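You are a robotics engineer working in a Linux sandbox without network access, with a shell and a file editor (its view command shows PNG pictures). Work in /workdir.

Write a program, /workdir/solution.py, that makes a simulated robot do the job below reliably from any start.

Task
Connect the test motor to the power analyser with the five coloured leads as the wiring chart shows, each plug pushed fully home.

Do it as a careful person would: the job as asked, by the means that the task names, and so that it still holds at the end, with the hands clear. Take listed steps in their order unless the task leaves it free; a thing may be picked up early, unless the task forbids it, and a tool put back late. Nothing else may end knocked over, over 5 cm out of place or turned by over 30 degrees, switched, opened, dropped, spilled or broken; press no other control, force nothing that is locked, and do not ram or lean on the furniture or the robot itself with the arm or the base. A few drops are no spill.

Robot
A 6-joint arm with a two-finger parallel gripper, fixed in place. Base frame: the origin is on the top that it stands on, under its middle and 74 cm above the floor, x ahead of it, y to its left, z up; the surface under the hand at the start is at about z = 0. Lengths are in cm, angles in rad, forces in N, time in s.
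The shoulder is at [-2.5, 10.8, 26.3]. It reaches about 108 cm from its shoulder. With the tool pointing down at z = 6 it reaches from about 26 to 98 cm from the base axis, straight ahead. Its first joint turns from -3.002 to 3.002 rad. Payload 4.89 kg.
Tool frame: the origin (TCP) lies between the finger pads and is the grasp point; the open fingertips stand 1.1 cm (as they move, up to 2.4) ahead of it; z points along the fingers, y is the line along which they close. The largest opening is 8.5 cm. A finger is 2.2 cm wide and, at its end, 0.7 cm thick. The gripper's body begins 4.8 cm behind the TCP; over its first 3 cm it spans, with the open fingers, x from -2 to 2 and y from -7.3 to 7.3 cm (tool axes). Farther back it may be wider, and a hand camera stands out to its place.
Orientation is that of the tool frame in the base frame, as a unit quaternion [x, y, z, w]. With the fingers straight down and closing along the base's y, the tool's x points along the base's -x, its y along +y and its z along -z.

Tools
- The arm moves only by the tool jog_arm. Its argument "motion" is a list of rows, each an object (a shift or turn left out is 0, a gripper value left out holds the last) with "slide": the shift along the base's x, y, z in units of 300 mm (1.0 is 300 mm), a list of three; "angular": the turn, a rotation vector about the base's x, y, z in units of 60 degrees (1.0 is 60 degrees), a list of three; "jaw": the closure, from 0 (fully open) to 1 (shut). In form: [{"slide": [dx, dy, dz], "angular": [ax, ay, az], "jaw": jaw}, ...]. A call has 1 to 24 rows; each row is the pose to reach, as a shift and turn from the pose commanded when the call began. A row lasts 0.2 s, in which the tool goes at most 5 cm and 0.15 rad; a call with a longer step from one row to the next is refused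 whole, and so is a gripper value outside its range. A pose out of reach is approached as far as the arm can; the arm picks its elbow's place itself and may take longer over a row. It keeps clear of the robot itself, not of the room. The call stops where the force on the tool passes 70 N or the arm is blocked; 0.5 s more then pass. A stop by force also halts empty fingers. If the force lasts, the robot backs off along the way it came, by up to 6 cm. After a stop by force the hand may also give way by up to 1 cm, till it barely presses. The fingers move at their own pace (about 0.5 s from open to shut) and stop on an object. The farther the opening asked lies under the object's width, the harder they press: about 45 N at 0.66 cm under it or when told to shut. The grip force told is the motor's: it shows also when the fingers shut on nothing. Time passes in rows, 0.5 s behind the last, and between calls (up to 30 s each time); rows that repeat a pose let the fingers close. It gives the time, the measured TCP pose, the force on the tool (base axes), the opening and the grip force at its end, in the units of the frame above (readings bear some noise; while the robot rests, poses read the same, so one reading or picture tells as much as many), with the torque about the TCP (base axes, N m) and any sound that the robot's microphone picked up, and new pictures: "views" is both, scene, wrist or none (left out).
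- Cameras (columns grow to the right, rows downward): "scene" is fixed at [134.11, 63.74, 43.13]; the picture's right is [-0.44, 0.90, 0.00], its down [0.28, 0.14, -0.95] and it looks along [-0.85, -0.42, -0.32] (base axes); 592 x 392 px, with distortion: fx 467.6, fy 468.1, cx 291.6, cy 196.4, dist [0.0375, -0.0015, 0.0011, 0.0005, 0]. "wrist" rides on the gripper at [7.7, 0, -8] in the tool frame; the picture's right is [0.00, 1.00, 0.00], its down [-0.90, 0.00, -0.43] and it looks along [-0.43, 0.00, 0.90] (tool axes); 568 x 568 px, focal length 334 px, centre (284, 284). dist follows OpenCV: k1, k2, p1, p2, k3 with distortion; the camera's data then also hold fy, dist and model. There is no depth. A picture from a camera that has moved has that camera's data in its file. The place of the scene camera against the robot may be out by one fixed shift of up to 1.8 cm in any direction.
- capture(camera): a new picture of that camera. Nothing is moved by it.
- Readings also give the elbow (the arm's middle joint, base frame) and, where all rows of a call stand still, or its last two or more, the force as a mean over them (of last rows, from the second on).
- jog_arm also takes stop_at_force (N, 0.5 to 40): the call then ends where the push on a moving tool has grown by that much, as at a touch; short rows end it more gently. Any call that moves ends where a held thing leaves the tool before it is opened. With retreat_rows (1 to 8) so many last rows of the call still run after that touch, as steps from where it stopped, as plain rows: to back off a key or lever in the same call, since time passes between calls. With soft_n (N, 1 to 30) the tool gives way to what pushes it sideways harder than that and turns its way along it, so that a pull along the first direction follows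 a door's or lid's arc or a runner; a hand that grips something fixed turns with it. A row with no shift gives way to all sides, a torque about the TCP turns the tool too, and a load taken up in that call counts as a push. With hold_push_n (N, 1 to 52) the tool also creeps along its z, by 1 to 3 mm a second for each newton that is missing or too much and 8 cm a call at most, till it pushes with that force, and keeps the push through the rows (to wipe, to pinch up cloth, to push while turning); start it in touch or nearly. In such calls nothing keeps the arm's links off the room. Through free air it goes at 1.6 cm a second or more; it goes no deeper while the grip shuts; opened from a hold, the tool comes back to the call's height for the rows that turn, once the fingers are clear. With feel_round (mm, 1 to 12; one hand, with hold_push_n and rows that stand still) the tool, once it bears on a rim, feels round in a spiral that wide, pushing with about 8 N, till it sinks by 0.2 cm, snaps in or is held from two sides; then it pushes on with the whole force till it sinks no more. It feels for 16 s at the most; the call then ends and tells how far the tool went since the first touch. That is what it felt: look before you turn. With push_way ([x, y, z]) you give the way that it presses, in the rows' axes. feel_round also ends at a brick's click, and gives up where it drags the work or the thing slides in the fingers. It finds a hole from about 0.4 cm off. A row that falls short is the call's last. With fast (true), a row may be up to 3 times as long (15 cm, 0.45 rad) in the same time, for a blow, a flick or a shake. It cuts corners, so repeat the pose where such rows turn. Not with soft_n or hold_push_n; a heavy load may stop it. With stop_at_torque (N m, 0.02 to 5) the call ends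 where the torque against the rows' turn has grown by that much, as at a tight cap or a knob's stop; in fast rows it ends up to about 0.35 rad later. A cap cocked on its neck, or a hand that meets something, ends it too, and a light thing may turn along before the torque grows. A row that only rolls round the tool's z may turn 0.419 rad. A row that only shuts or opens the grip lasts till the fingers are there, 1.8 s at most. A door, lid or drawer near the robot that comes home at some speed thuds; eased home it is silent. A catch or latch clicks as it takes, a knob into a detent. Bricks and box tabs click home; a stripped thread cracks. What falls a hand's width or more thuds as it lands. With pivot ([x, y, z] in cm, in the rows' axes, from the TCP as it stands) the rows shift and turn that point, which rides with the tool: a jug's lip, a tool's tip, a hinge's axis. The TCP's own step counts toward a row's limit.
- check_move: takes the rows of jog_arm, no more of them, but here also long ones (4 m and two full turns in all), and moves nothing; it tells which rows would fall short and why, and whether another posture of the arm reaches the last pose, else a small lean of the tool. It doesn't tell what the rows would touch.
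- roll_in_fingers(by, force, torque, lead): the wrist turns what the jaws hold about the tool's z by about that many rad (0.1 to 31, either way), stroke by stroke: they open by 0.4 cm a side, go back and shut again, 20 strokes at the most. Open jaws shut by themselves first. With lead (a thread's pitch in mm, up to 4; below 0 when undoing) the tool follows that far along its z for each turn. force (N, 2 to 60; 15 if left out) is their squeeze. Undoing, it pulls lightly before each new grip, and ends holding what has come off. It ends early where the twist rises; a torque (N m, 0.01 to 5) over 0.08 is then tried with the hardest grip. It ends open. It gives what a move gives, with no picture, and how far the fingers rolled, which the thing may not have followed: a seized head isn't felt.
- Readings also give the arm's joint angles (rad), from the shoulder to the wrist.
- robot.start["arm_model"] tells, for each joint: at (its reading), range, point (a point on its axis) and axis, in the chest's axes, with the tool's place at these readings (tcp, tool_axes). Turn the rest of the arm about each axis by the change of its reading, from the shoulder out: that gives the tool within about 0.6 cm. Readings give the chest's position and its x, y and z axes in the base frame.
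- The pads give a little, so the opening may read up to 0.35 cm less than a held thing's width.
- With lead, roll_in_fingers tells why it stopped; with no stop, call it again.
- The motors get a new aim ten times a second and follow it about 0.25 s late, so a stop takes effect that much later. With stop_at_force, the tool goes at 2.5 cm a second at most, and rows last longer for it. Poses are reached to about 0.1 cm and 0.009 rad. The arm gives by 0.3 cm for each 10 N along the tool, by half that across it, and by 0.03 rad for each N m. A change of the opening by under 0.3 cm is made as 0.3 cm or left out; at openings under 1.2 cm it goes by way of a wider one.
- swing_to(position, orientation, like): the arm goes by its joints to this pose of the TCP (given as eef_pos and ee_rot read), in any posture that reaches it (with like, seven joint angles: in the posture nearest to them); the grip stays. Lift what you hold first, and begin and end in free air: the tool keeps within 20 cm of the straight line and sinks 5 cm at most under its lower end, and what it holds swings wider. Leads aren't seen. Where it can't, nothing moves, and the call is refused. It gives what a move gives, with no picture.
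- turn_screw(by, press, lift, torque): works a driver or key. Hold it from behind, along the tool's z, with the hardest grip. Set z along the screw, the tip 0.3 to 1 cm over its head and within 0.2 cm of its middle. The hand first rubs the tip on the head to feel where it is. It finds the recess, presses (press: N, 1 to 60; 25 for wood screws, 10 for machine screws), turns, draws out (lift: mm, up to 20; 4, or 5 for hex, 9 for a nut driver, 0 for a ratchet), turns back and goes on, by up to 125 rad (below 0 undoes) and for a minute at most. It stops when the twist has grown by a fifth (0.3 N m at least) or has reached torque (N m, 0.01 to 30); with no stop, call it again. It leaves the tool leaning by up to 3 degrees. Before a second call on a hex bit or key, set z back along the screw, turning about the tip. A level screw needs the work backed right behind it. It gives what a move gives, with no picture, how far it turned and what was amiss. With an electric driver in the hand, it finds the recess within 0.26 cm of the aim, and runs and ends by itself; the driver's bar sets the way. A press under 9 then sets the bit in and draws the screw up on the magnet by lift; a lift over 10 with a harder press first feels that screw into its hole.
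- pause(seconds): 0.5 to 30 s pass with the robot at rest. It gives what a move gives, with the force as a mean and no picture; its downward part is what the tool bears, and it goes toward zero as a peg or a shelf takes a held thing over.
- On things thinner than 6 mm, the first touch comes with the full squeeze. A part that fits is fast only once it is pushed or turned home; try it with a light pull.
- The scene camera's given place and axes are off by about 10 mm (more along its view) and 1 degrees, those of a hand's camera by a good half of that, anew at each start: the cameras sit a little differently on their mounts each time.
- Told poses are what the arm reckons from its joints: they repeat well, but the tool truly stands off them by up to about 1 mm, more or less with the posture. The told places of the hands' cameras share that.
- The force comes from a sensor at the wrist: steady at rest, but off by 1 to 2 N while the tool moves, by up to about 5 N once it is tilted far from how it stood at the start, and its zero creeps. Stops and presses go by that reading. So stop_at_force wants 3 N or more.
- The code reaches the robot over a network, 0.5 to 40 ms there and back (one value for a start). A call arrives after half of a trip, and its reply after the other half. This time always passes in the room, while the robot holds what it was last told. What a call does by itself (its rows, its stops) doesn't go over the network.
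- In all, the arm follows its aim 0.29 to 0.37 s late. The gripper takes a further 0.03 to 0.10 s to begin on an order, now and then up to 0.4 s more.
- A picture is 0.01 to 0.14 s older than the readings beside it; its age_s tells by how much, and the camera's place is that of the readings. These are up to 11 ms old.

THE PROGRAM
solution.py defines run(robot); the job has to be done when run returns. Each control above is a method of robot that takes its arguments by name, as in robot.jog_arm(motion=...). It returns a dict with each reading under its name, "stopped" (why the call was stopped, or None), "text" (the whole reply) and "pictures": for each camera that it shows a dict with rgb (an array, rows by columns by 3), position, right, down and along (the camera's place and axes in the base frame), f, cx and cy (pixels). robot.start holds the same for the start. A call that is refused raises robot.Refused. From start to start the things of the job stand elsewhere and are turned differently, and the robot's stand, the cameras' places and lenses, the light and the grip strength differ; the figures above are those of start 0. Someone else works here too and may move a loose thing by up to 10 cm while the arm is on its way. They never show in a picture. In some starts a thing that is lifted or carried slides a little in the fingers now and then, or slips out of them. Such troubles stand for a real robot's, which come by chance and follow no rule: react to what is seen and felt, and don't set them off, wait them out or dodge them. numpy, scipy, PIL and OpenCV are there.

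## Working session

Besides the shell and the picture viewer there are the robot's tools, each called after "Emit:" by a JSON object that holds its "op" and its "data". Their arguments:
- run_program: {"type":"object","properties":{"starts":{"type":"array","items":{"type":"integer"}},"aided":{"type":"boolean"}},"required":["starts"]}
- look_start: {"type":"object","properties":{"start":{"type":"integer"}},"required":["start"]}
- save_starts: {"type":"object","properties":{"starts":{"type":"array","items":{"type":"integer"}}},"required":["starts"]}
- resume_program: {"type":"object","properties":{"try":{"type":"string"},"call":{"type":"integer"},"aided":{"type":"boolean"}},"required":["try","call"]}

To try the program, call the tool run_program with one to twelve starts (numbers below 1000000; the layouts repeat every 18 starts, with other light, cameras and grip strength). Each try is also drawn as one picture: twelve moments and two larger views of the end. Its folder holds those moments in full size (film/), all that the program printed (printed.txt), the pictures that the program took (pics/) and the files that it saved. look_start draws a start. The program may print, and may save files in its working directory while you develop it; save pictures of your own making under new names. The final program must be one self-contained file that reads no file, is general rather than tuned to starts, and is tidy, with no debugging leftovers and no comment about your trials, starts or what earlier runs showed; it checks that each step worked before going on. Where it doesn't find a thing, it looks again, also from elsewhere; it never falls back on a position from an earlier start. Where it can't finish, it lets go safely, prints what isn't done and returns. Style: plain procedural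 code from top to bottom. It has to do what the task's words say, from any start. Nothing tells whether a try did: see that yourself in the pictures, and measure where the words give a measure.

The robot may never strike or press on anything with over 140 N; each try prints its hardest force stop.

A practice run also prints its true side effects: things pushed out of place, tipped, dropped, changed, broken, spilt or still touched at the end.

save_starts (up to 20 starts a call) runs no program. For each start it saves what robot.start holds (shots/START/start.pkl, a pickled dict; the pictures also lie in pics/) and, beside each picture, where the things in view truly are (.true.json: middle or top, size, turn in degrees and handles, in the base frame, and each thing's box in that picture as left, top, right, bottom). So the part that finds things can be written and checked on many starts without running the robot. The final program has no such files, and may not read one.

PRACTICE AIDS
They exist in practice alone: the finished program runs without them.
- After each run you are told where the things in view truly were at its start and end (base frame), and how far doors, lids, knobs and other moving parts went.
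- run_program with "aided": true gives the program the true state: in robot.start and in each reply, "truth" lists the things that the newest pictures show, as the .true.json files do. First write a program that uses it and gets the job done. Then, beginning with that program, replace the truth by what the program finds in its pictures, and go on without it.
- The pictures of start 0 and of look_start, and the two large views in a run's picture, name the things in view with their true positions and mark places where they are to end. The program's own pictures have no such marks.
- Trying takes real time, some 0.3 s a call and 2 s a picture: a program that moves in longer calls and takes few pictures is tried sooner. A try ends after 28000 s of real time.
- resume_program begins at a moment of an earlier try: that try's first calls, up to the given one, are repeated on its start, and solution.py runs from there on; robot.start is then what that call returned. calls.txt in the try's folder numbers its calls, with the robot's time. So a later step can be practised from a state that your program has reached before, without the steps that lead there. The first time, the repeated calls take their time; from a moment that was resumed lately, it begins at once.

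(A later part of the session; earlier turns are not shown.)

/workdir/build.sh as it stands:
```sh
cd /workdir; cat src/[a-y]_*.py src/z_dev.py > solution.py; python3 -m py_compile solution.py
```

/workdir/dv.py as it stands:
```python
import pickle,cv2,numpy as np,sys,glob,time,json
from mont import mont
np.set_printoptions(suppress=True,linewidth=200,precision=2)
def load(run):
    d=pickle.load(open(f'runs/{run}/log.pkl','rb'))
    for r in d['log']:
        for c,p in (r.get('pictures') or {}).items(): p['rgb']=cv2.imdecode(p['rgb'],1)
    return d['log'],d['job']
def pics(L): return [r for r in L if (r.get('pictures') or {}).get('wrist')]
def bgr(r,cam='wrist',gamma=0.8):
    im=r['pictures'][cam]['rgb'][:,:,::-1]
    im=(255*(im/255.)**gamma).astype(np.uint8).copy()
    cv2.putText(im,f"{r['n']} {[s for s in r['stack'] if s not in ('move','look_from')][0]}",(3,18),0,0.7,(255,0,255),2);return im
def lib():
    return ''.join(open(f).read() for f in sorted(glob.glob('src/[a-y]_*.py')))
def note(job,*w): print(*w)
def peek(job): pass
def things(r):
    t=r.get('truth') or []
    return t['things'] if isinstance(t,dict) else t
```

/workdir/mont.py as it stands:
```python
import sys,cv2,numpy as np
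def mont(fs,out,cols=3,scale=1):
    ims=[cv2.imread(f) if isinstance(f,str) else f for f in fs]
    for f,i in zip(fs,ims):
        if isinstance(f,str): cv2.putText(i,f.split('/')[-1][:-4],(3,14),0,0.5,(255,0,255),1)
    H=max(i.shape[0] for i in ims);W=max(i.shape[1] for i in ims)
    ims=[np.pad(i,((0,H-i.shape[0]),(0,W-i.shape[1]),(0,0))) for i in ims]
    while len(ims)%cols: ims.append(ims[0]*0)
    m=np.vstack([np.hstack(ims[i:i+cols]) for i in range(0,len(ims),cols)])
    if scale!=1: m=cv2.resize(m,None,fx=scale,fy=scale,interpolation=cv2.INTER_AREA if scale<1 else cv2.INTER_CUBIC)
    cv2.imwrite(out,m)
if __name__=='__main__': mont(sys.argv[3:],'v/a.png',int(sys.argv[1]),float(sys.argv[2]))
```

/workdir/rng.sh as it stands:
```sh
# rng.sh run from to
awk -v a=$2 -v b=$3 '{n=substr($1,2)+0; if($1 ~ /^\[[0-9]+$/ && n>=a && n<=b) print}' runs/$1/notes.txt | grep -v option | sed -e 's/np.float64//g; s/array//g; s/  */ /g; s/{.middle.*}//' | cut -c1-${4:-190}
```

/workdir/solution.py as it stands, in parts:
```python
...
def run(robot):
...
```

Emit:
{"op": "run_program", "data": {"starts": [108,109,110,111,112,113,114,115,116]}}

```text
start 108: the program ran to its end; ended at 581 s after 194 calls; force stops 0; side effects: none; picture: runs/014_start108/film.png
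truly, at the start (base frame, cm): yellow lead middle [46.6, 40.7, 0.3]; yellow plug middle [49.8, 28.5, 0.6], turned -179.0 degrees; yellow plug middle [43.8, 28.4, 0.6], turned -179.0 degrees; green lead middle [79.5, 39.8, 0.4]; green plug middle [86.5, 29.0, 0.6], turned -158.0 degrees; green plug middle [81.2, 27.6, 0.6], turned -162.0 degrees; red lead middle [55.2, 40.6, 0.3]; red plug middle [62.3, 30.2, 0.6], turned -159.0 degrees; red plug middle [56.7, 28.0, 0.6], turned -159.0 degrees; blue lead middle [31.8, 36.6, 0.3]; blue plug middle [33.1, 24.0, 0.6], turned 172.0 degrees; blue plug middle [27.2, 24.8, 0.6], turned 172.0 degrees; black lead middle [76.9, 40.8, 0.5]; black plug middle [74.1, 28.1, 0.7], turned 154.0 degrees; black plug middle [68.8, 31.4, 0.6], turned 155.0 degrees; wiring chart middle [63.6, -14.4, 20.8], turned 177.0 degrees
truly, at the end (base frame, cm): yellow lead middle [63.1, 24.8, 3.4]; yellow plug middle [46.5, 18.2, 4.6], turned 180.0 degrees; yellow plug middle [79.7, 18.2, 4.6], turned -2.0 degrees; green lead middle [59.6, 25.6, 2.8]; green plug middle [76.1, 18.2, 4.6], turned -179.0 degrees; green plug middle [42.9, 18.2, 4.6], turned 179.0 degrees; red lead middle [55.9, 25.6, 2.9]; red plug middle [72.5, 18.2, 4.6], turned -180.0 degrees; red plug middle [39.3, 18.2, 4.6], turned 180.0 degrees; blue lead middle [59.5, 29.3, 2.2]; blue plug middle [68.9, 18.2, 4.6], turned -180.0 degrees; blue plug middle [50.1, 18.2, 4.6], turned 180.0 degrees; black lead middle [59.9, 29.8, 3.8]; black plug middle [65.3, 18.2, 4.6], turned -179.0 degrees; black plug middle [53.7, 18.2, 4.6], turned 0.0 degrees; wiring chart middle [63.6, -14.4, 20.8], turned 177.0 degrees
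All ten plugs are home.

start 109: the program ran to its end; ended at 1250 s after 424 calls; force stops 0; side effects: none; picture: runs/014_start109/film.png
truly, at the start (base frame, cm): yellow lead middle [47.3, 38.2, 0.4]; yellow plug middle [46.0, 25.6, 0.6], turned 165.0 degrees; yellow plug middle [41.9, 27.1, 0.6], turned 167.0 degrees; green lead middle [83.1, 33.1, 0.3]; green plug middle [86.4, 20.9, 0.6], turned -179.0 degrees; green plug middle [80.4, 20.8, 0.6], turned -179.0 degrees; red lead middle [53.3, 40.7, 0.4]; red plug middle [58.7, 28.3, 0.6], turned -165.0 degrees; red plug middle [52.8, 29.2, 0.6], turned -164.0 degrees; blue lead middle [20.0, 35.5, 0.3]; blue plug middle [23.8, 23.5, 0.6], turned -176.0 degrees; blue plug middle [17.9, 23.0, 0.6], turned -176.0 degrees; black lead middle [71.7, 34.5, 0.3]; black plug middle [71.9, 21.9, 0.6], turned 167.0 degrees; black plug middle [66.0, 23.2, 0.6], turned 167.0 degrees
truly, at the end (base frame, cm): yellow lead middle [58.6, 25.4, 3.7]; yellow plug middle [41.5, 18.2, 4.6], turned 180.0 degrees; yellow plug middle [74.7, 18.2, 4.6], turned 0.0 degrees; green lead middle [55.7, 25.0, 4.1]; green plug middle [37.9, 18.2, 4.6], turned 180.0 degrees; green plug middle [71.1, 18.2, 4.6], turned 0.0 degrees; red lead middle [50.4, 25.3, 3.9]; red plug middle [67.5, 18.2, 4.6], turned -179.0 degrees; red plug middle [34.3, 18.2, 4.6], turned 180.0 degrees; blue lead middle [55.1, 28.5, 3.7]; blue plug middle [45.1, 18.2, 4.6], turned 180.0 degrees; blue plug middle [63.9, 18.2, 4.6], turned -3.0 degrees; black lead middle [53.5, 29.9, 2.9]; black plug middle [60.3, 18.2, 4.6], turned -180.0 degrees; black plug middle [48.7, 18.2, 4.6], turned 180.0 degrees; wiring chart middle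 [45.7, -14.0, 20.8], turned 167.0 degrees
All ten plugs are home.

start 110: the program ran to its end; ended at 544 s after 193 calls; force stops 0; side effects: none; picture: runs/014_start110/film.png
truly, at the start (base frame, cm): yellow lead middle [42.3, 41.6, 0.3]; yellow plug middle [48.4, 30.6, 0.6], turned -165.0 degrees; yellow plug middle [42.6, 29.0, 0.6], turned -165.0 degrees; green lead middle [84.8, 49.5, 0.1]; green plug middle [85.3, 36.8, 0.6], turned 169.0 degrees; green plug middle [79.5, 38.0, 0.7], turned 169.0 degrees; red lead middle [53.4, 37.3, 0.3]; red plug middle [60.2, 26.6, 0.6], turned -161.0 degrees; red plug middle [54.5, 24.7, 0.6], turned -161.0 degrees; blue lead middle [30.4, 30.1, 0.3]; blue plug middle [27.5, 17.9, 0.6], turned 153.0 degrees; blue plug middle [22.2, 20.6, 0.6], turned 153.0 degrees; black lead middle [77.6, 39.4, 0.3]; black plug middle [79.1, 26.5, 0.6], turned 149.0 degrees; black plug middle [74.0, 29.6, 0.6], turned 149.0 degrees; wiring chart middle [62.2, -15.9, 20.8], turned 179.0 degrees
truly, at the end (base frame, cm): yellow lead middle [63.1, 25.3, 3.2]; yellow plug middle [46.5, 18.2, 4.6], turned 180.0 degrees; yellow plug middle [79.7, 18.2, 4.6], turned 0.0 degrees; green lead middle [59.5, 25.8, 3.4]; green plug middle [76.1, 18.2, 4.6], turned -180.0 degrees; green plug middle [42.9, 18.2, 4.6], turned 179.0 degrees; red lead middle [55.9, 24.6, 2.7]; red plug middle [39.3, 18.2, 4.6], turned 180.0 degrees; red plug middle [72.5, 18.2, 4.6], turned 0.0 degrees; blue lead middle [59.5, 29.6, 3.2]; blue plug middle [68.9, 18.2, 4.6], turned -180.0 degrees; blue plug middle [50.1, 18.2, 4.6], turned 180.0 degrees; black lead middle [59.8, 29.1, 2.3]; black plug middle [53.7, 18.2, 4.6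], turned 180.0 degrees; black plug middle [65.3, 18.2, 4.6], turned 0.0 degrees; wiring chart middle [62.2, -15.9, 20.8], turned 179.0 degrees
All ten plugs are home.

start 111: the program ran to its end; ended at 714 s after 232 calls; force stops 0; side effects: none; picture: runs/014_start111/film.png
truly, at the start (base frame, cm): yellow lead middle [38.3, 38.9, 0.3]; yellow plug middle [45.9, 28.8, 0.6], turned -157.0 degrees; yellow plug middle [40.3, 26.4, 0.6], turned -157.0 degrees; green lead middle [91.4, 32.4, 0.3]; green plug middle [89.1, 19.9, 0.6], turned 156.0 degrees; green plug middle [83.6, 22.4, 0.6], turned 156.0 degrees; red lead middle [56.0, 48.0, 0.3]; red plug middle [53.8, 35.6, 0.6], turned 156.0 degrees; red plug middle [48.3, 38.0, 0.6], turned 156.0 degrees; blue lead middle [22.9, 34.1, 0.3]; blue plug middle [25.1, 21.6, 0.6], turned 176.0 degrees; blue plug middle [19.1, 22.0, 0.6], turned 176.0 degrees; black lead middle [68.8, 39.9, 0.3]; black plug middle [75.3, 29.1, 0.6], turned -162.0 degrees; black plug middle [69.6, 27.3, 0.6], turned -162.0 degrees; wiring chart middle [50.0, -11.4, 20.8], turned 178.0 degrees
truly, at the end (base frame, cm): yellow lead middle [57.8, 30.6, 4.1]; yellow plug middle [41.5, 23.2, 4.6], turned 180.0 degrees; yellow plug middle [74.7, 23.2, 4.6], turned 0.0 degrees; green lead middle [54.6, 30.7, 3.3]; green plug middle [71.1, 23.2, 4.6], turned -179.0 degrees; green plug middle [37.9, 23.2, 4.6], turned 179.0 degrees; red lead middle [50.8, 30.2, 3.3]; red plug middle [34.3, 23.2, 4.6], turned 180.0 degrees; red plug middle [67.5, 23.2, 4.6], turned 0.0 degrees; blue lead middle [54.7, 34.4, 2.5]; blue plug middle [63.9, 23.2, 4.6], turned -180.0 degrees; blue plug middle [45.1, 23.2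, 4.6], turned 180.0 degrees; black lead middle [55.3, 34.8, 4.1]; black plug middle [48.7, 23.2, 4.6], turned 180.0 degrees; black plug middle [60.3, 23.2, 4.6], turned 0.0 degrees; wiring chart middle [50.0, -11.4, 20.8], turned 178.0 degrees
All ten plugs are home.

start 112: the program ran to its end; ended at 563 s after 194 calls; force stops 0; side effects: none; picture: runs/014_start112/film.png
truly, at the start (base frame, cm): yellow lead middle [46.7, 38.5, 1.7]; yellow plug middle [51.9, 28.0, 0.7], turned 50.0 degrees; yellow plug middle [47.4, 25.8, 0.6], turned 6.0 degrees; green lead middle [88.4, 40.9, 0.3]; green plug middle [92.0, 28.7, 0.6], turned -177.0 degrees; green plug middle [86.0, 28.4, 0.6], turned -177.0 degrees; red lead middle [64.3, 39.6, 0.5]; red plug middle [62.2, 26.1, 0.6], turned 163.0 degrees; red plug middle [57.6, 30.3, 0.6], turned 165.0 degrees; blue lead middle [45.0, 33.7, 0.4]; blue plug middle [40.2, 22.0, 0.6], turned 145.0 degrees; blue plug middle [35.4, 25.5, 0.6], turned 143.0 degrees; black lead middle [68.2, 40.3, 0.4]; black plug middle [76.1, 30.8, 0.6], turned -153.0 degrees; black plug middle [71.2, 27.9, 0.6], turned -156.0 degrees; wiring chart middle [51.7, -14.6, 20.8], turned 175.0 degrees
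truly, at the end (base frame, cm): yellow lead middle [63.0, 25.9, 4.0]; yellow plug middle [79.7, 18.2, 4.6], turned -180.0 degrees; yellow plug middle [46.5, 18.2, 4.6], turned 179.0 degrees; green lead middle [59.5, 25.5, 2.8]; green plug middle [76.1, 18.2, 4.6], turned -179.0 degrees; green plug middle [42.9, 18.2, 4.6], turned 179.0 degrees; red lead middle [55.6, 25.0, 3.1]; red plug middle [72.5, 18.2, 4.6], turned -179.0 degrees; red plug middle [39.3, 18.2, 4.6], turned 180.0 degrees; blue lead middle [60.0, 29.5, 3.2]; blue plug middle [68.9, 18.2, 4.6], turned -180.0 degrees; blue plug middle [50.1, 18.2, 4.6], turned 180.0 degrees; black lead middle [61.3, 28.7, 3.1]; black plug middle [53.7, 18.2, 4.6], turned 180.0 degrees; black plug middle [65.3, 18.2, 4.6], turned 0.0 degrees; wiring chart middle [51.7, -14.6, 20.8], turned 175.0 degrees
All ten plugs are home.

start 113: the program ran to its end; ended at 543 s after 191 calls; force stops 0; side effects: none; picture: runs/014_start113/film.png
truly, at the start (base frame, cm): yellow lead middle [43.8, 35.0, 0.3]; yellow plug middle [46.8, 22.8, 0.6], turned -180.0 degrees; yellow plug middle [40.8, 22.7, 0.6], turned -180.0 degrees; green lead middle [83.3, 31.5, 0.3]; green plug middle [89.6, 20.6, 0.6], turned -166.0 degrees; green plug middle [83.9, 18.9, 0.6], turned -163.0 degrees; red lead middle [53.1, 29.8, 0.3]; red plug middle [60.1, 19.3, 0.6], turned -160.0 degrees; red plug middle [54.4, 17.2, 0.6], turned -160.0 degrees; blue lead middle [25.7, 28.3, 0.3]; blue plug middle [30.1, 16.5, 0.6], turned -173.0 degrees; blue plug middle [24.2, 15.8, 0.6], turned -173.0 degrees; black lead middle [79.5, 34.7, 0.4]; black plug middle [75.8, 22.7, 0.7], turned 153.0 degrees; black plug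 middle [70.7, 25.6, 0.6], turned 149.0 degrees; wiring chart middle [63.4, -18.2, 20.8], turned 180.0 degrees
truly, at the end (base frame, cm): yellow lead middle [63.0, 20.0, 3.5]; yellow plug middle [46.5, 13.2, 4.6], turned 180.0 degrees; yellow plug middle [79.7, 13.2, 4.6], turned 0.0 degrees; green lead middle [59.6, 20.6, 3.7]; green plug middle [42.9, 13.2, 4.6], turned 179.0 degrees; green plug middle [76.1, 13.2, 4.6], turned 1.0 degrees; red lead middle [56.1, 20.1, 3.0]; red plug middle [39.3, 13.2, 4.6], turned 180.0 degrees; red plug middle [72.5, 13.2, 4.6], turned 0.0 degrees; blue lead middle [59.3, 24.5, 2.7]; blue plug middle [68.9, 13.2, 4.6], turned -180.0 degrees; blue plug middle [50.1, 13.2, 4.6], turned 180.0 degrees; black lead middle [59.6, 25.1, 2.5]; black plug middle [65.3, 13.2, 4.6], turned -180.0 degrees; black plug middle [53.7, 13.2, 4.6], turned 180.0 degrees; wiring chart middle [63.4, -18.2, 20.8], turned 180.0 degrees
All ten plugs are home.

start 114: the program ran to its end; ended at 643 s after 213 calls; force stops 0; side effects: none; picture: runs/014_start114/film.png
truly, at the start (base frame, cm): yellow lead middle [77.9, -39.8, 0.3]; yellow plug middle [71.3, -29.0, 0.6], turned 18.0 degrees; yellow plug middle [77.0, -27.2, 0.6], turned 18.0 degrees; green lead middle [44.6, -47.9, 0.2]; green plug middle [40.2, -36.0, 0.7], turned 7.0 degrees; green plug middle [46.2, -35.4, 0.6], turned 7.0 degrees; red lead middle [59.2, -34.8, 0.3]; red plug middle [55.2, -22.8, 0.6], turned 5.0 degrees; red plug middle [61.2, -22.3, 0.6], turned 5.0 degrees; blue lead middle [89.0, -39.0, 0.3]; blue plug middle [86.0, -26.8, 0.6], turned 0.0 degrees; blue plug middle [92.0, -26.8, 0.6], turned 0.0 degrees; black lead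 middle [40.4, -35.0, 0.3]; black plug middle [41.3, -22.4, 0.6], turned -18.0 degrees; black plug middle [47.0, -24.2, 0.6], turned -18.0 degrees; wiring chart middle [58.6, 15.5, 20.8], turned 0.0 degrees
truly, at the end (base frame, cm): yellow lead middle [57.1, -25.1, 3.4]; yellow plug middle [73.5, -18.2, 4.6], turned 180.0 degrees; yellow plug middle [40.3, -18.2, 4.6], turned 0.0 degrees; green lead middle [60.5, -25.5, 2.8]; green plug middle [43.9, -18.2, 4.6], turned 1.0 degrees; green plug middle [77.1, -18.2, 4.6], turned 0.0 degrees; red lead middle [64.1, -25.4, 2.9]; red plug middle [47.5, -18.2, 4.6], turned 1.0 degrees; red plug middle [80.7, -18.2, 4.6], turned 0.0 degrees; blue lead middle [60.4, -29.4, 2.3]; blue plug middle [51.1, -18.2, 4.6], turned 0.0 degrees; blue plug middle [69.9, -18.2, 4.6], turned 0.0 degrees; black lead middle [61.2, -29.7, 3.2]; black plug middle [66.3, -18.2, 4.6], turned 6.0 degrees; black plug middle [54.7, -18.2, 4.6], turned -180.0 degrees; wiring chart middle [58.6, 15.5, 20.8], turned 0.0 degrees
All ten plugs are home.

start 115: the program ran to its end; ended at 565 s after 191 calls; force stops 0; side effects: none; picture: runs/014_start115/film.png
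truly, at the start (base frame, cm): yellow lead middle [39.9, 38.0, 0.3]; yellow plug middle [40.9, 25.4, 0.6], turned 171.0 degrees; yellow plug middle [35.0, 26.3, 0.6], turned 171.0 degrees; green lead middle [81.6, 30.1, 0.3]; green plug middle [77.2, 18.3, 0.6], turned 146.0 degrees; green plug middle [72.2, 21.6, 0.6], turned 146.0 degrees; red lead middle [48.5, 40.0, 0.3]; red plug middle [52.1, 27.9, 0.6], turned -178.0 degrees; red plug middle [46.1, 27.6, 0.6], turned -178.0 degrees; blue lead middle [20.3, 25.2, 0.3]; blue plug middle [16.6, 13.1, 0.6], turned 150.0 degrees; blue plug middle [11.5, 16.2, 0.6], turned 150.0 degrees; black lead middle [69.1, 42.9, 0.3]; black plug middle [66.0, 30.6, 0.6], turned 152.0 degrees; black plug middle [60.7, 33.4, 0.6], turned 152.0 degrees; wiring chart middle [56.3, -13.2, 20.8], turned 179.0 degrees
truly, at the end (base frame, cm): yellow lead middle [53.1, 25.4, 2.9]; yellow plug middle [69.7, 18.2, 4.6], turned -180.0 degrees; yellow plug middle [36.5, 18.2, 4.6], turned 180.0 degrees; green lead middle [49.5, 25.4, 2.9]; green plug middle [66.1, 18.2, 4.6], turned -179.0 degrees; green plug middle [32.9, 18.2, 4.6], turned 180.0 degrees; red lead middle [45.9, 25.4, 3.0]; red plug middle [62.5, 18.2, 4.6], turned -180.0 degrees; red plug middle [29.3, 18.2, 4.6], turned 180.0 degrees; blue lead middle [49.3, 29.4, 2.6]; blue plug middle [58.9, 18.2, 4.6], turned -180.0 degrees; blue plug middle [40.1, 18.2, 4.6], turned 180.0 degrees; black lead middle [49.6, 30.0, 2.3]; black plug middle [55.3, 18.2, 4.6], turned -180.0 degrees; black plug middle [43.7, 18.2, 4.6], turned 180.0 degrees; wiring chart middle [56.3, -13.2, 20.8], turned 179.0 degrees
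All ten plugs are home.

start 116: the program ran to its end; ended at 780 s after 260 calls; force stops 0; side effects: none; picture: runs/014_start116/film.png
truly, at the start (base frame, cm): yellow lead middle [40.2, 31.4, 0.3]; yellow plug middle [46.1, 21.5, 0.6], turned -148.0 degrees; yellow plug middle [41.0, 18.3, 0.6], turned -148.0 degrees; green lead middle [88.1, 29.8, 0.3]; green plug middle [89.7, 17.2, 0.6], turned 173.0 degrees; green plug middle [83.7, 17.9, 0.6], turned 173.0 degrees; red lead middle [51.3, 29.6, 0.3]; red plug middle [57.9, 18.8, 0.6], turned -163.0 degrees; red plug middle [52.2, 17.0, 0.6], turned -163.0 degrees; blue lead middle [34.0, 38.9, 0.3]; blue plug middle [36.0, 26.4, 0.6], turned 175.0 degrees; blue plug middle [30.0, 26.9, 0.6], turned 175.0 degrees; black lead middle [62.4, 30.9, 0.3]; black plug middle [68.1, 19.6, 0.6], turned -167.0 degrees; black plug middle [62.3, 18.2, 0.6], turned -167.0 degrees
truly, at the end (base frame, cm): yellow lead middle [58.0, 19.6, 4.6]; yellow plug middle [41.5, 13.2, 4.6], turned 180.0 degrees; yellow plug middle [74.7, 13.2, 4.6], turned 0.0 degrees; green lead middle [54.5, 20.8, 3.1]; green plug middle [71.1, 13.2, 4.6], turned -179.0 degrees; green plug middle [37.9, 13.2, 4.6], turned 179.0 degrees; red lead middle [50.9, 20.2, 3.1]; red plug middle [34.3, 13.2, 4.6], turned 180.0 degrees; red plug middle [67.5, 13.2, 4.6], turned 0.0 degrees; blue lead middle [54.3, 24.4, 2.5]; blue plug middle [63.9, 13.2, 4.6], turned -180.0 degrees; blue plug middle [45.1, 13.2, 4.6], turned 180.0 degrees; black lead middle [53.7, 24.4, 3.8]; black plug middle [60.3, 13.2, 4.7], turned -179.0 degrees; black plug middle [48.7, 13.2, 4.6], turned 0.0 degrees; wiring chart middle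 [55.4, -20.6, 20.8], turned -176.0 degrees
All ten plugs are home.
```

```bash
cd /workdir; md5sum solution.py final_014.py; ls runs/014_start109; head -c 1500 runs/014_start109/calls.txt; echo; ls runs/014_start109/pics | wc -l; ls runs/014_start109/pics | head -8
```

```text
75c5e137a3efc7a9262328add1e03270  solution.py
75c5e137a3efc7a9262328add1e03270  final_014.py
calls.txt
film
film.png
pics
printed.txt
solution.py
1 1.7 s jog_arm
2 6.0 s jog_arm
3 11.2 s jog_arm
4 14.8 s jog_arm
5 18.1 s jog_arm
6 20.6 s jog_arm
7 22.5 s jog_arm
8 25.1 s jog_arm
9 27.7 s jog_arm
10 30.3 s jog_arm
11 32.2 s jog_arm
12 34.7 s jog_arm
13 38.1 s jog_arm
14 41.1 s jog_arm
15 44.9 s jog_arm
16 47.4 s jog_arm
17 49.5 s jog_arm
18 51.2 s jog_arm
19 52.7 s jog_arm
20 54.8 s jog_arm
21 56.1 s jog_arm
22 59.8 s jog_arm
23 63.1 s jog_arm
24 65.5 s jog_arm
25 68.0 s jog_arm
26 73.2 s jog_arm
27 75.8 s jog_arm
28 77.9 s jog_arm
29 79.4 s jog_arm
30 80.7 s jog_arm
31 101.7 s jog_arm
32 105.7 s jog_arm
33 111.2 s jog_arm
34 112.7 s jog_arm
35 114.2 s jog_arm
36 115.4 s jog_arm
37 117.6 s jog_arm
38 119.3 s jog_arm
39 120.4 s jog_arm
40 121.3 s jog_arm
41 122.9 s jog_arm
42 126.6 s jog_arm
43 129.5 s jog_arm
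44 131.8 s jog_arm
45 134.4 s jog_arm
46 139.8 s jog_arm
47 142.2 s jog_arm
48 144.3 s jog_arm
49 146.0 s jog_arm
50 147.5 s jog_arm
51 159.0 s jog_arm
52 160.5 s jog_arm
53 161.7 s jog_arm
54 163.8 s jog_arm
55 165.5 s jog_arm
56 166.6 s jog_arm
57 167.6 s jog_arm
58 169.1 s jog_arm
59 172.8 s jog_arm
60 175.5 s jog_arm
61 178.0 s jog_arm
62 180.6 s jog_arm
63 186.1 s jog_arm
64 188.5 s jog_arm
65 190.6 s jog_arm
66 192.2 s jog_arm
67 193.5 s jog_arm
68 214.9 s jog_arm
69 218.8 s jog_arm
70 224.3 s jog_arm
71 225.6 s jog_arm
72 227.1 s jog_arm
73 228.5 s jog_arm
74 230.4 s jog_arm
75 235.1 s jog_arm
76 236.8 s jog_arm
77 237.9 s jog_arm
78 239.0 s jog_arm
79 239.9 s jog_arm
80 241.4 s jog_arm
81 245.0 s jog_arm
82
246
000_scene.json
000_scene.png
000_wrist.json
000_wrist.png
002_wrist.json
002_wrist.png
004_wrist.json
004_wrist.png
```

View /workdir/runs/014_start109/film.png

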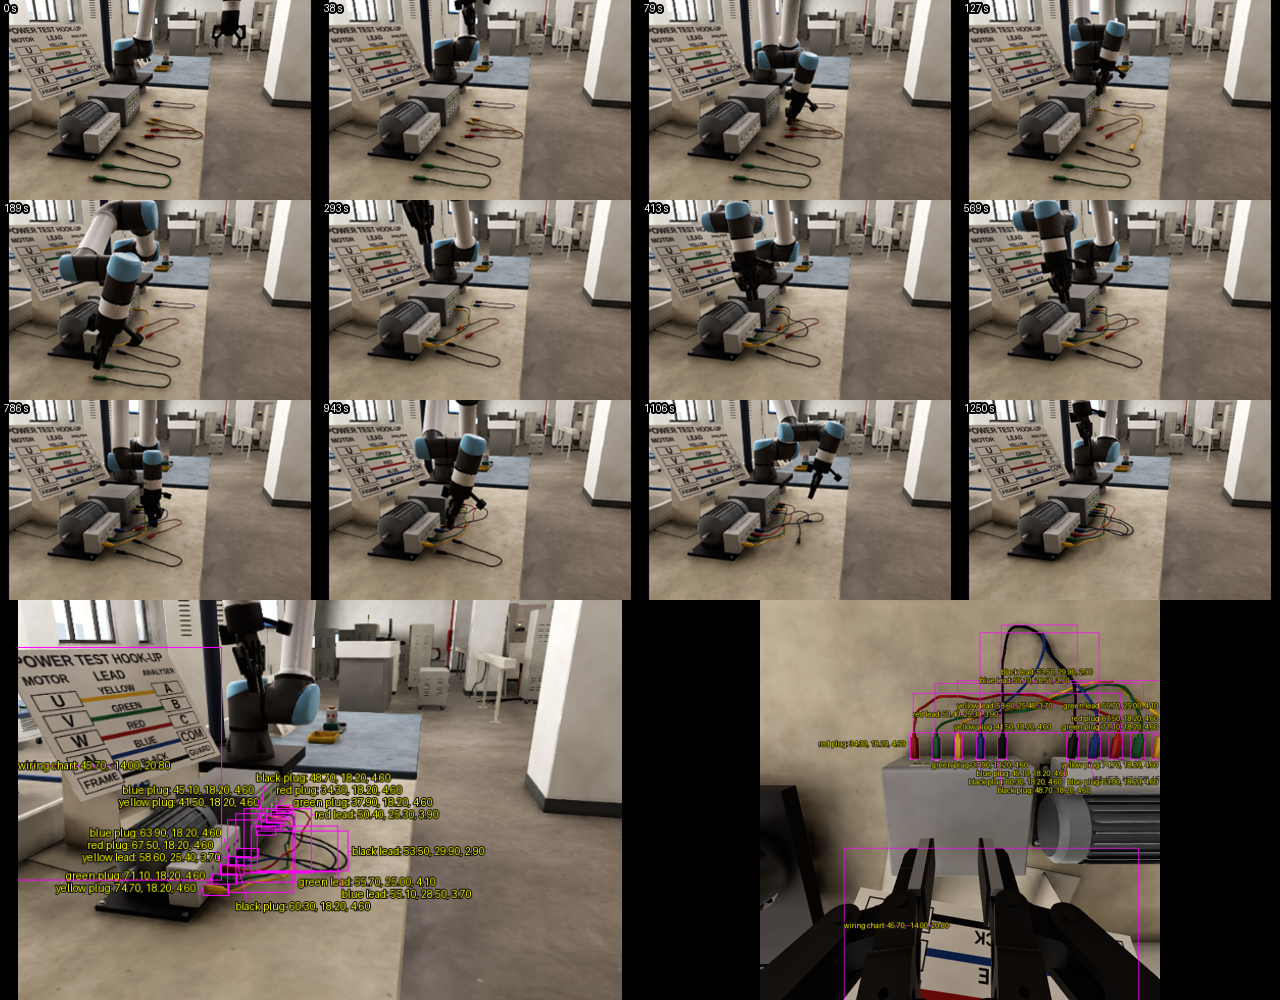

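```bash
cd /workdir && python3 - <<'E'
import glob,json,cv2,numpy as np,re
from mont import mont
fs=sorted(glob.glob('runs/014_start109/pics/*_wrist.png'))
T={int(l.split()[0]):l.split()[1] for l in open('runs/014_start109/calls.txt') if l.split() and l.split()[0].isdigit()}
j=json.load(open(fs[5][:-4]+'.json'));print(j.keys())
sel=[]
for f in fs:
    n=int(re.findall(r'(\d+)_wrist',f)[0]);j=json.load(open(f[:-4]+'.json'))
    p=np.round(j.get('position',j.get('pos')),0)
    if 110<n<330 and p[2]<35: sel.append((n,f))
print([(n,T.get(n)) for n,_ in sel])
ims=[]
for n,f in sel[:30]:
    im=cv2.imread(f)[:420].copy();cv2.putText(im,str(n),(5,40),0,1.4,(255,0,255),3);ims.append(im)
mont(ims,'v/a.png',6,0.5)
E
```

```text
dict_keys(['position', 'right', 'down', 'along', 'f', 'cx', 'cy', 'age_s'])
[(111, '343.8'), (118, '356.1'), (130, '391.6'), (141, '417.9'), (153, '447.4'), (160, '462.2'), (172, '495.4'), (189, '532.5'), (200, '558.3'), (222, '603.7'), (223, '605.1'), (224, '606.5'), (228, '613.7'), (246, '666.6'), (248, '670.4'), (251, '676.2'), (272, '723.6'), (287, '757.8'), (298, '785.7'), (319, '902.8')]
```

View /workdir/v/a.png

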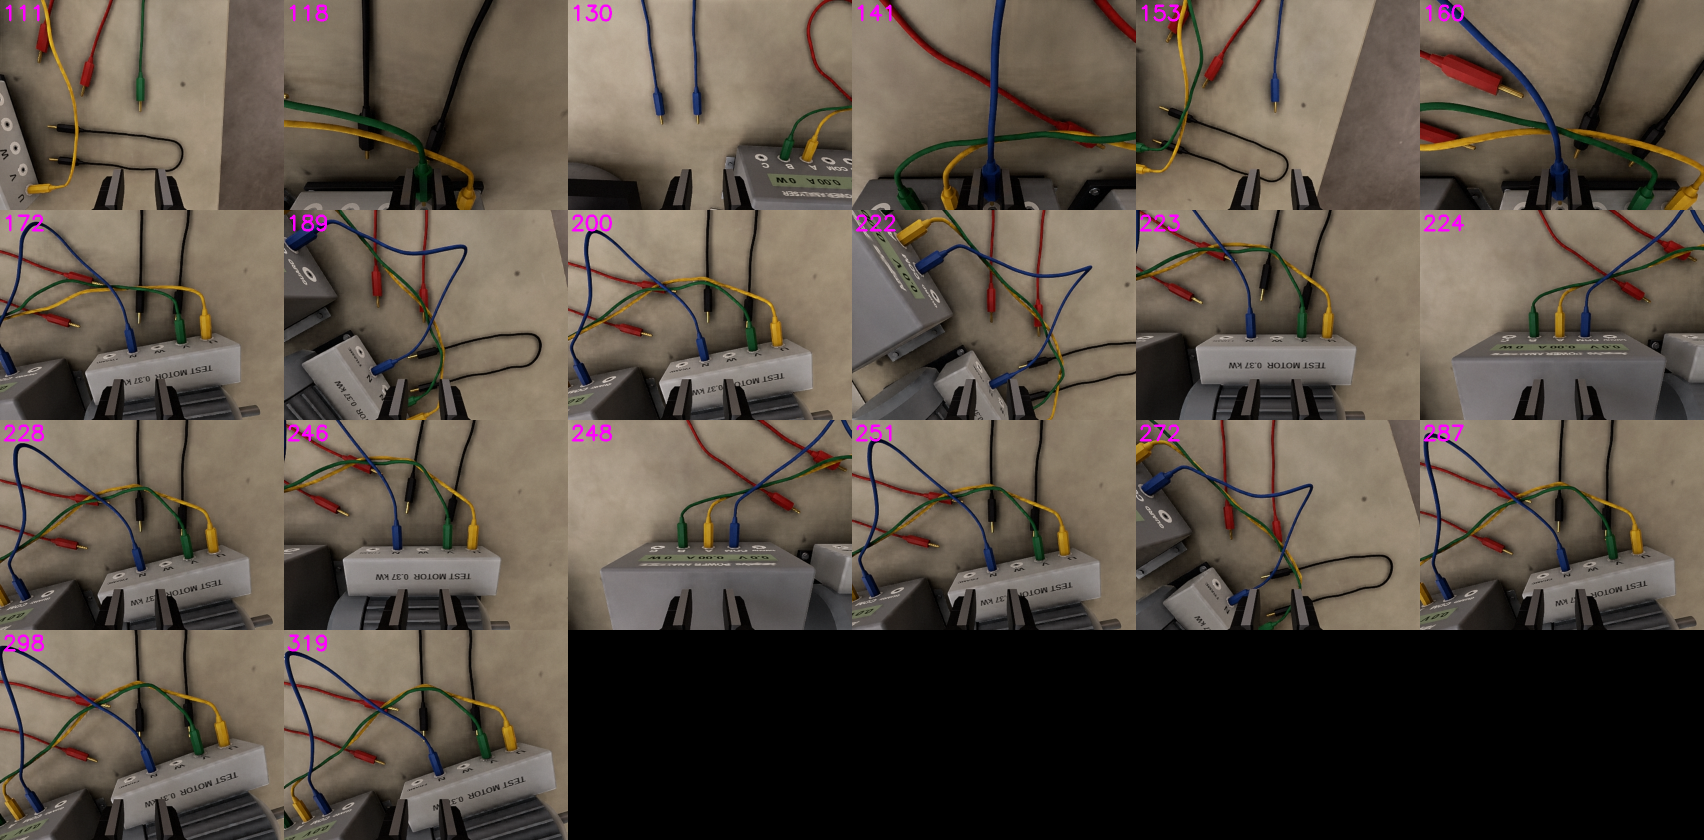

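```bash
cd /workdir && sh build.sh && grep -n '^DROP\|^SPOIL' solution.py
```

```text
1187:SPOIL, DRAG, WEAK = False, False, False
1211:DROP = False
```

Emit:
{"op": "run_program", "data": {"starts": [109,116], "aided": true}}

```text
start 109: the program ran to its end; ended at 718 s after 236 calls; force stops 0; side effects: none; picture: runs/015_start109/film.png
truly, at the start (base frame, cm): yellow lead middle [47.3, 38.2, 0.4]; yellow plug middle [46.0, 25.6, 0.6], turned 165.0 degrees; yellow plug middle [41.9, 27.1, 0.6], turned 167.0 degrees; green lead middle [83.1, 33.1, 0.3]; green plug middle [86.4, 20.9, 0.6], turned -179.0 degrees; green plug middle [80.4, 20.8, 0.6], turned -179.0 degrees; red lead middle [53.3, 40.7, 0.4]; red plug middle [58.7, 28.3, 0.6], turned -165.0 degrees; red plug middle [52.8, 29.2, 0.6], turned -164.0 degrees; blue lead middle [20.0, 35.5, 0.3]; blue plug middle [23.8, 23.5, 0.6], turned -176.0 degrees; blue plug middle [17.9, 23.0, 0.6], turned -176.0 degrees; black lead middle [71.7, 34.5, 0.3]; black plug middle [71.9, 21.9, 0.6], turned 167.0 degrees; black plug middle [66.0, 23.2, 0.6], turned 167.0 degrees
truly, at the end (base frame, cm): yellow lead middle [58.1, 23.4, 3.9]; yellow plug middle [74.7, 18.2, 4.6], turned 1.0 degrees; yellow plug middle [41.5, 18.2, 4.6], turned -1.0 degrees; green lead middle [54.5, 25.0, 3.2]; green plug middle [37.9, 18.2, 4.6], turned 180.0 degrees; green plug middle [71.1, 18.2, 4.6], turned 0.0 degrees; red lead middle [50.9, 25.3, 2.5]; red plug middle [67.5, 18.2, 4.6], turned -179.0 degrees; red plug middle [34.3, 18.2, 4.6], turned 180.0 degrees; blue lead middle [54.6, 27.3, 2.3]; blue plug middle [45.1, 18.2, 4.6], turned 180.0 degrees; blue plug middle [63.9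, 18.2, 4.6], turned -180.0 degrees; black lead middle [58.0, 25.7, 3.5]; black plug middle [60.3, 18.2, 4.6], turned -179.0 degrees; black plug middle [48.7, 18.2, 4.6], turned 0.0 degrees
All ten plugs are home.

start 116: the program ran to its end; ended at 655 s after 222 calls; force stops 0; side effects: none; picture: runs/015_start116/film.png
truly, at the start (base frame, cm): yellow lead middle [40.2, 31.4, 0.3]; yellow plug middle [46.1, 21.5, 0.6], turned -148.0 degrees; yellow plug middle [41.0, 18.3, 0.6], turned -148.0 degrees; green lead middle [88.1, 29.8, 0.3]; green plug middle [89.7, 17.2, 0.6], turned 173.0 degrees; green plug middle [83.7, 17.9, 0.6], turned 173.0 degrees; red lead middle [51.3, 29.6, 0.3]; red plug middle [57.9, 18.8, 0.6], turned -163.0 degrees; red plug middle [52.2, 17.0, 0.6], turned -163.0 degrees; blue lead middle [34.0, 38.9, 0.3]; blue plug middle [36.0, 26.4, 0.6], turned 175.0 degrees; blue plug middle [30.0, 26.9, 0.6], turned 175.0 degrees; black lead middle [62.4, 30.9, 0.3]; black plug middle [68.1, 19.6, 0.6], turned -167.0 degrees; black plug middle [62.3, 18.2, 0.6], turned -167.0 degrees
truly, at the end (base frame, cm): yellow lead middle [58.1, 19.1, 4.1]; yellow plug middle [41.5, 13.2, 4.6], turned 180.0 degrees; yellow plug middle [74.7, 13.2, 4.6], turned -180.0 degrees; green lead middle [54.9, 19.7, 4.2]; green plug middle [37.9, 13.2, 4.6], turned 180.0 degrees; green plug middle [71.1, 13.2, 4.6], turned -124.0 degrees; red lead middle [51.1, 20.1, 3.3]; red plug middle [34.3, 13.2, 4.6], turned 180.0 degrees; red plug middle [67.5, 13.2, 4.6], turned 0.0 degrees; blue lead middle [54.4, 24.4, 2.4]; blue plug middle [63.9, 13.2, 4.6], turned -180.0 degrees; blue plug middle [45.1, 13.2, 4.6], turned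 180.0 degrees; black lead middle [54.3, 24.8, 3.8]; black plug middle [60.3, 13.2, 4.7], turned -179.0 degrees; black plug middle [48.7, 13.2, 4.6], turned 0.0 degrees
All ten plugs are home.
```

```bash
cd /workdir && cp final_014.py solution.py; python3 sm.py '015*'
```

```text
015_start109  |14 red C  |34 red W  |52 yel A  |74 yel U  |91 gre B  |111 gre V  |128 blu COM!0.03 F1.18  |149 blu N  |166 bla- w0.27 spread  |180 bla GUARD  |200 bla STOP laid  |216 bla FRAME
015_start116  |14 red C  |34 red W  |51 gre B  |71 gre V  |88 yel A!-0.55 F0.72  |109 yel U  |126 bla nopin laid  |143 blu COM  |164 blu N  |182 bla GUARD  |202 bla FRAME
```

```bash
cd /workdir && cat > resume_build.py <<'E'
# dev build that starts mid-job with a known calibration: resume_build.py CALIBRUN LABEL,LABEL...
import sys,subprocess
from dv import *
L,J=load(sys.argv[1])
subprocess.run(['sh','build.sh'])
keys=('mount','rows','sockets','origin','heading','out','along')
with np.printoptions(precision=8):
    txt=repr({k:J[k] for k in keys})
open('solution.py','a').write(f'''
array=np.array
def find_panels(job):
    job.update({txt}); job["seated"]=set({sys.argv[2].split(",")!r}); return True
''')
E
python3 resume_build.py 015_start109 U,A,V,B,N,COM && python3 -m py_compile solution.py; awk '$1>=166 && $1<=330 {printf "%s:%.0f ",$1,$2-p} {p=$2}' runs/014_start109/calls.txt; ls runs/014_start109/pics | grep png | sed 's/_wrist.png//' | awk '$1>=160 && $1<=330' | tr '\n' ' '
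```

```text
166:2 167:2 168:1 169:5 170:1 171:4 172:1 173:2 174:1 175:2 176:2 177:1 178:1 179:1 180:1 181:3 182:3 183:2 184:4 185:3 186:3 187:3 188:2 189:2 190:4 191:2 192:2 193:2 194:2 195:5 196:1 197:4 198:1 199:2 200:2 201:1 202:1 203:1 204:1 205:2 206:1 207:2 208:3 209:2 210:3 211:3 212:3 213:2 214:2 215:1 216:5 217:1 218:4 219:1 220:2 221:2 222:1 223:1 224:1 225:1 226:2 227:1 228:3 229:2 230:2 231:4 232:2 233:2 234:2 235:1 236:1 237:7 238:2 239:6 240:1 241:5 242:4 243:2 244:2 245:4 246:2 247:2 248:2 249:1 250:3 251:1 252:3 253:3 254:3 255:4 256:3 257:2 258:2 259:2 260:5 261:2 262:4 263:1 264:2 265:1 266:1 267:1 268:1 269:1 270:1 271:3 272:3 273:2 274:2 275:4 276:2 277:2 278:2 279:1 280:5 281:1 282:4 283:1 284:2 285:2 286:1 287:1 288:2 289:3 290:2 291:3 292:3 293:2 294:2 295:4 296:2 297:2 298:2 299:1 300:21 301:4 302:27 303:1 304:5 305:4 306:3 307:5 308:3 309:2 310:2 311:2 312:21 313:4 314:6 315:1 316:2 317:1 318:2 319:2 320:1 321:1 322:2 323:4 324:3 325:2 326:3 327:5 328:2 329:2 330:2 160 169 170 171 172 186 187 188 189 198 199 200 218 219 221 222 223 224 225 226 227 228 246 248 249 250 251 269 270 271 272 284 285 286 287 296 297 298 316 317 318 319 
```

Emit:
{"op": "resume_program", "data": {"try": "014_start109", "call": 169, "aided": true}}

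```text
start 109: the program ran to its end; ended at 925 s after 136 calls; force stops 0; side effects: none; picture: runs/016_start109/film.png
truly, at the start (base frame, cm): yellow lead middle [47.3, 38.2, 0.4]; yellow plug middle [46.0, 25.6, 0.6], turned 165.0 degrees; yellow plug middle [41.9, 27.1, 0.6], turned 167.0 degrees; green lead middle [83.1, 33.1, 0.3]; green plug middle [86.4, 20.9, 0.6], turned -179.0 degrees; green plug middle [80.4, 20.8, 0.6], turned -179.0 degrees; red lead middle [53.3, 40.7, 0.4]; red plug middle [58.7, 28.3, 0.6], turned -165.0 degrees; red plug middle [52.8, 29.2, 0.6], turned -164.0 degrees; blue lead middle [20.0, 35.5, 0.3]; blue plug middle [23.8, 23.5, 0.6], turned -176.0 degrees; blue plug middle [17.9, 23.0, 0.6], turned -176.0 degrees; black lead middle [71.7, 34.5, 0.3]; black plug middle [71.9, 21.9, 0.6], turned 167.0 degrees; black plug middle [66.0, 23.2, 0.6], turned 167.0 degrees
truly, at the end (base frame, cm): yellow lead middle [58.4, 25.5, 2.8]; yellow plug middle [41.5, 18.2, 4.6], turned 180.0 degrees; yellow plug middle [74.7, 18.2, 4.6], turned 0.0 degrees; green lead middle [55.2, 25.4, 3.2]; green plug middle [37.9, 18.2, 4.6], turned 180.0 degrees; green plug middle [71.1, 18.2, 4.6], turned 0.0 degrees; red lead middle [50.4, 25.1, 4.5]; red plug middle [34.3, 18.2, 4.6], turned -2.0 degrees; red plug middle [67.5, 18.2, 4.6], turned 0.0 degrees; blue lead middle [55.4, 27.8, 3.5]; blue plug middle [45.1, 18.2, 4.6], turned 180.0 degrees; blue plug middle [63.9, 18.2, 4.6], turned -36.0 degrees; black lead middle [55.5, 29.4, 3.4]; black plug middle [48.7, 18.2, 4.6], turned 180.0 degrees; black plug middle [60.3, 18.2, 4.6], turned -62.0 degrees
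All ten plugs are home.
```

```bash
cd /workdir && cp final_014.py solution.py; ls runs | tail -2; python3 sm.py '016*'; sh rng.sh $(ls runs | tail -1) 1 110 150 | grep -v seat
```

```text
015_start116
016_start109
016_start109  |2 bla STOP thud  |15 red noplan  |19 red noplan  |22 bla nopin  |38 bla GUARD  |59 bla FRAME  |77 red noplan  |82 red- w0.33 spread  |96 red C  |116 red W
[2 t495] ROUND black [65.05 23.23 0.65 4.43 0. ] 6 | [36.5 24.4 40. ] [ 0. -0. 0.] 2.37 
[3 t499] close black [65.05 23.23 0.65 4.43 0. ] [[65.09 23.14 0.65 4.47 0. ]] (np.float32(2.2), ([65.43, 24.53, 3.04, 4.47, 0.3 ])) | [63.3 16.8 19. 
[6 t505] down [ 0.03 0.03 -0.03 -6.29 0. ] | [65.5 24.6 3. ] [ 1. -0. 3.] 2.37 
[8 t508] shut True | [65.4 24.6 3.1] [1. 0. 1.] 1.29 
[8 t508] spot [72.7 36. 0. ] 7.0 | [65.4 24.6 3.1] [1. 0. 1.] 1.29 
[9 t513] arrived False | [65.4 25.6 13.4] [1. 0. 0.] 0.0 stopped in row 4: the force on the tool changed by : thud
[15 t525] ROUND red [52.82 23.28 0.65 5.78 0. ] 6 | [31.6 28. 40. ] [-0. -1. 0.] 2.4 
[16 t529] close red [52.82 23.28 0.65 5.78 0. ] [[52.77 23.23 0.65 5.8 0. ]] None | [58.6 20.1 19. ] [-0. 0. 0.] 2.4 
[19 t537] ROUND red [57.23 29.44 0.65 5.91 0. ] 6 | [32.3 30.6 40. ] [ 0. -1. 0.] 2.4 
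[20 t542] close red [57.23 29.44 0.65 5.91 0. ] [[58.42 28.81 0.65 5.91 0. ]] None | [63.4 27.1 19. ] [ 0. -0. 0.] 2.4 
[22 t548] ROUND black [65.56 22.64 0.65 4.72 0. ] 6 | [36.5 24.4 40. ] [ 0. -0. 0.] 2.4 
[23 t552] close black [65.56 22.64 0.65 4.72 0. ] [[65.58 22.53 0.65 4.74 0. ]] (np.float32(2.8000002), ([65.52, 24.85, 3.02, 4.74, 0.6 ])) | [65.6 16
[26 t559] down [ 0.04 0.03 0.04 -6.28 -0. ] | [65.6 24.9 3.1] [2. 0. 1.] 2.4 
[27 t560] shut True | [65.6 24.8 3.1] [1. 2. 3.] 1.23 
[27 t560] spot [72.7 36. 0. ] 6.7 | [65.6 24.8 3.1] [1. 2. 3.] 1.23 
[31 t591] arrived True | [48.7 26.1 10.5] [2. 1. 1.] 1.29 
[33 t592] pin black None [[279.3, 379.9], [279.6, 379.1]]  | [48.7 24.2 7. ] [1. 0. 1.] 0.0 stopped in row 3: the held thing left the tool; th
[38 t605] ROUND black [70.79 37.04 0.65 6.01 0. ] 6 | [78.5 22.4 40. ] [ 0. -0. 0.] 2.4 
[39 t610] close black [70.79 37.04 0.65 6.01 0. ] [[70.75 37. 0.65 6.01 0. ]] (np.float32(0.0), ([69.85, 37.25, 2.7 , 6.01, 0.3 ])) | [77.1 35.3 19. ]
[42 t616] down [-0.06 -0.04 0.02 -6.28 -0. ] | [69.8 37.2 2.7] [0. 0. 1.] 2.4 
[43 t618] shut True | [69.8 37.2 2.7] [0. 0. 1.] 1.29 
[43 t618] spot [72.7 36. 0. ] 6.8 | [69.8 37.2 2.7] [0. 0. 1.] 1.29 
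[47 t650] arrived True | [48.8 24.7 10.5] [1. 1. 0.] 1.29 
[49 t651] pin black ((402.96469632270066), (411.96469632270066), (279.4385489130257)) [[279.2, 403.5], [279.4, 411.7]]  | [48.6 22.8 6.7] [1. 0. 1.] 1
[49 t651] aim [0.02 0. 0.01] -0.01 | [48.6 22.8 6.7] [1. 0. 1.] 1.29 
[51 t654] in GUARD 0 0.83 | [48.7 20.4 6.7] [ 0. 4. -0.] 1.29 
[52 t656] push 1.58 True | [48.7 19.6 6.7] [-0. 18. 2.] 1.29 : snap
[53 t657] push 1.58 True | [48.7 19.6 6.7] [ 1. 29. -0.] 1.29 
[59 t672] ROUND black [67.69 36.78 0.65 0.61 0. ] 7 | [76.5 28.5 40. ] [-0. -0. 0.] 2.37 
[60 t678] close black [67.69 36.78 0.65 0.61 0. ] [[67.71 36.77 0.65 0.62 0. ]] (np.float32(0.0), ([66.95, 36.23, 2.7 , 0.62, 0.3 ])) | [73.2 40.6 19.
[63 t684] down [ 0.02 0.04 0.03 -0. 0. ] | [67. 36.3 2.7] [-0. -0. 1.] 2.37 
[64 t685] shut True | [67. 36.3 2.7] [ 0. -0. 1.] 1.29 
[65 t694] arrived True | [60.2 24.7 10.5] [0. 1. 0.] 1.29 
[67 t696] pin black ((400.1917512833897), (410.1917512833897), (279.92687621977126)) [[279.2, 402.1], [279.4, 410.4]]  | [60.3 22.7 6.7] [1. 1. 1.] 1.
[67 t696] aim [0.07 0.02 0.02] -0.019 | [60.3 22.7 6.7] [1. 1. 1.] 1.29 
[69 t700] in FRAME 0 0.9 | [60.3 20.2 6.7] [-0. 5. 2.] 1.29 
[70 t701] push 1.63 True | [60.3 19.5 6.7] [ 1. 16. 1.] 1.29 : snap
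[71 t702] push 1.63 True | [60.3 19.4 6.7] [ 0. 23. -1.] 1.29 
[77 t716] ROUND red [56.85 29.47 0.65 5.86 0. ] 8 | [32.4 30.6 40.1] [-0. -0. 1.] 2.37 
[78 t720] close red [56.85 29.47 0.65 5.86 0. ] [[58.47 28.81 0.65 5.93 0. ]] None | [62.9 26.7 19. ] [-0. 0. 1.] 2.37 
[82 t731] ROUND red None 8 | [70.6 24.4 40. ] [-0. 0. -0.] 2.37 
[82 t731] pinch red 25 [51.94 31.86 0.25 2.62] | [70.6 24.4 40. ] [-0. 0. -0.] 2.37 
[86 t741] down [-0.02 0.05 0.06 -6.29 -0. ] | [52.1 31.6 2.4] [-0. 0. 3.] 2.37 
[88 t743] shut True | [52.2 31.6 2.4] [0. 0. 1.] 0.33 
[88 t743] spread [74.5 35. 0. ] | [52.2 31.6 2.4] [0. 0. 1.] 0.33 
[91 t795] laid [38.5 35. 3.6 -0. 0.3] | [38.4 35. 3.7] [ 1. -0. 1.] 0.33 
[96 t810] ROUND red [44.71 38.06 0.65 0.91 0. ] 8 | [78.5 22.4 40. ] [-0. -0. 0.] 2.43 
[97 t816] close red [44.71 38.06 0.65 0.91 0. ] [[44.66 38. 0.65 0.91 0. ]] (np.float32(0.0), ([44.09, 37.26, 2.7 , 0.91, 0.3 ])) | [48.7 43.3 19. ] [
[100 t822] down [-0.04 0.02 0. -0. 0.01] | [44. 37.3 2.7] [ 0. -0. 1.] 2.43 
[101 t823] shut True | [44.1 37.3 2.7] [-0. -0. 1.] 1.41 
[101 t823] spot [48.3 34. 0. ] 3.0 | [44.1 37.3 2.7] [-0. -0. 1.] 1.41 
[105 t855] arrived True | [34.3 24.7 10.5] [1. 0. 1.] 1.32 
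[107 t856] pin red ((404.260442065749), (412.760442065749), (280.4331434923339)) [[279.2, 403.4], [279.4, 411.5]]  | [34.3 22.8 6.6] [1. 0. 1.] 1.32 
[107 t856] aim [-0.02 0.04 -0.01] -0.01 | [34.3 22.8 6.6] [1. 0. 1.] 1.32 
[109 t860] in C 0 0.76 | [34.3 20.5 6.6] [1. 5. 0.] 1.32 
[110 t862] push 1.62 True | [34.3 19.6 6.7] [ 0. 19. 1.] 1.32 : snap
```

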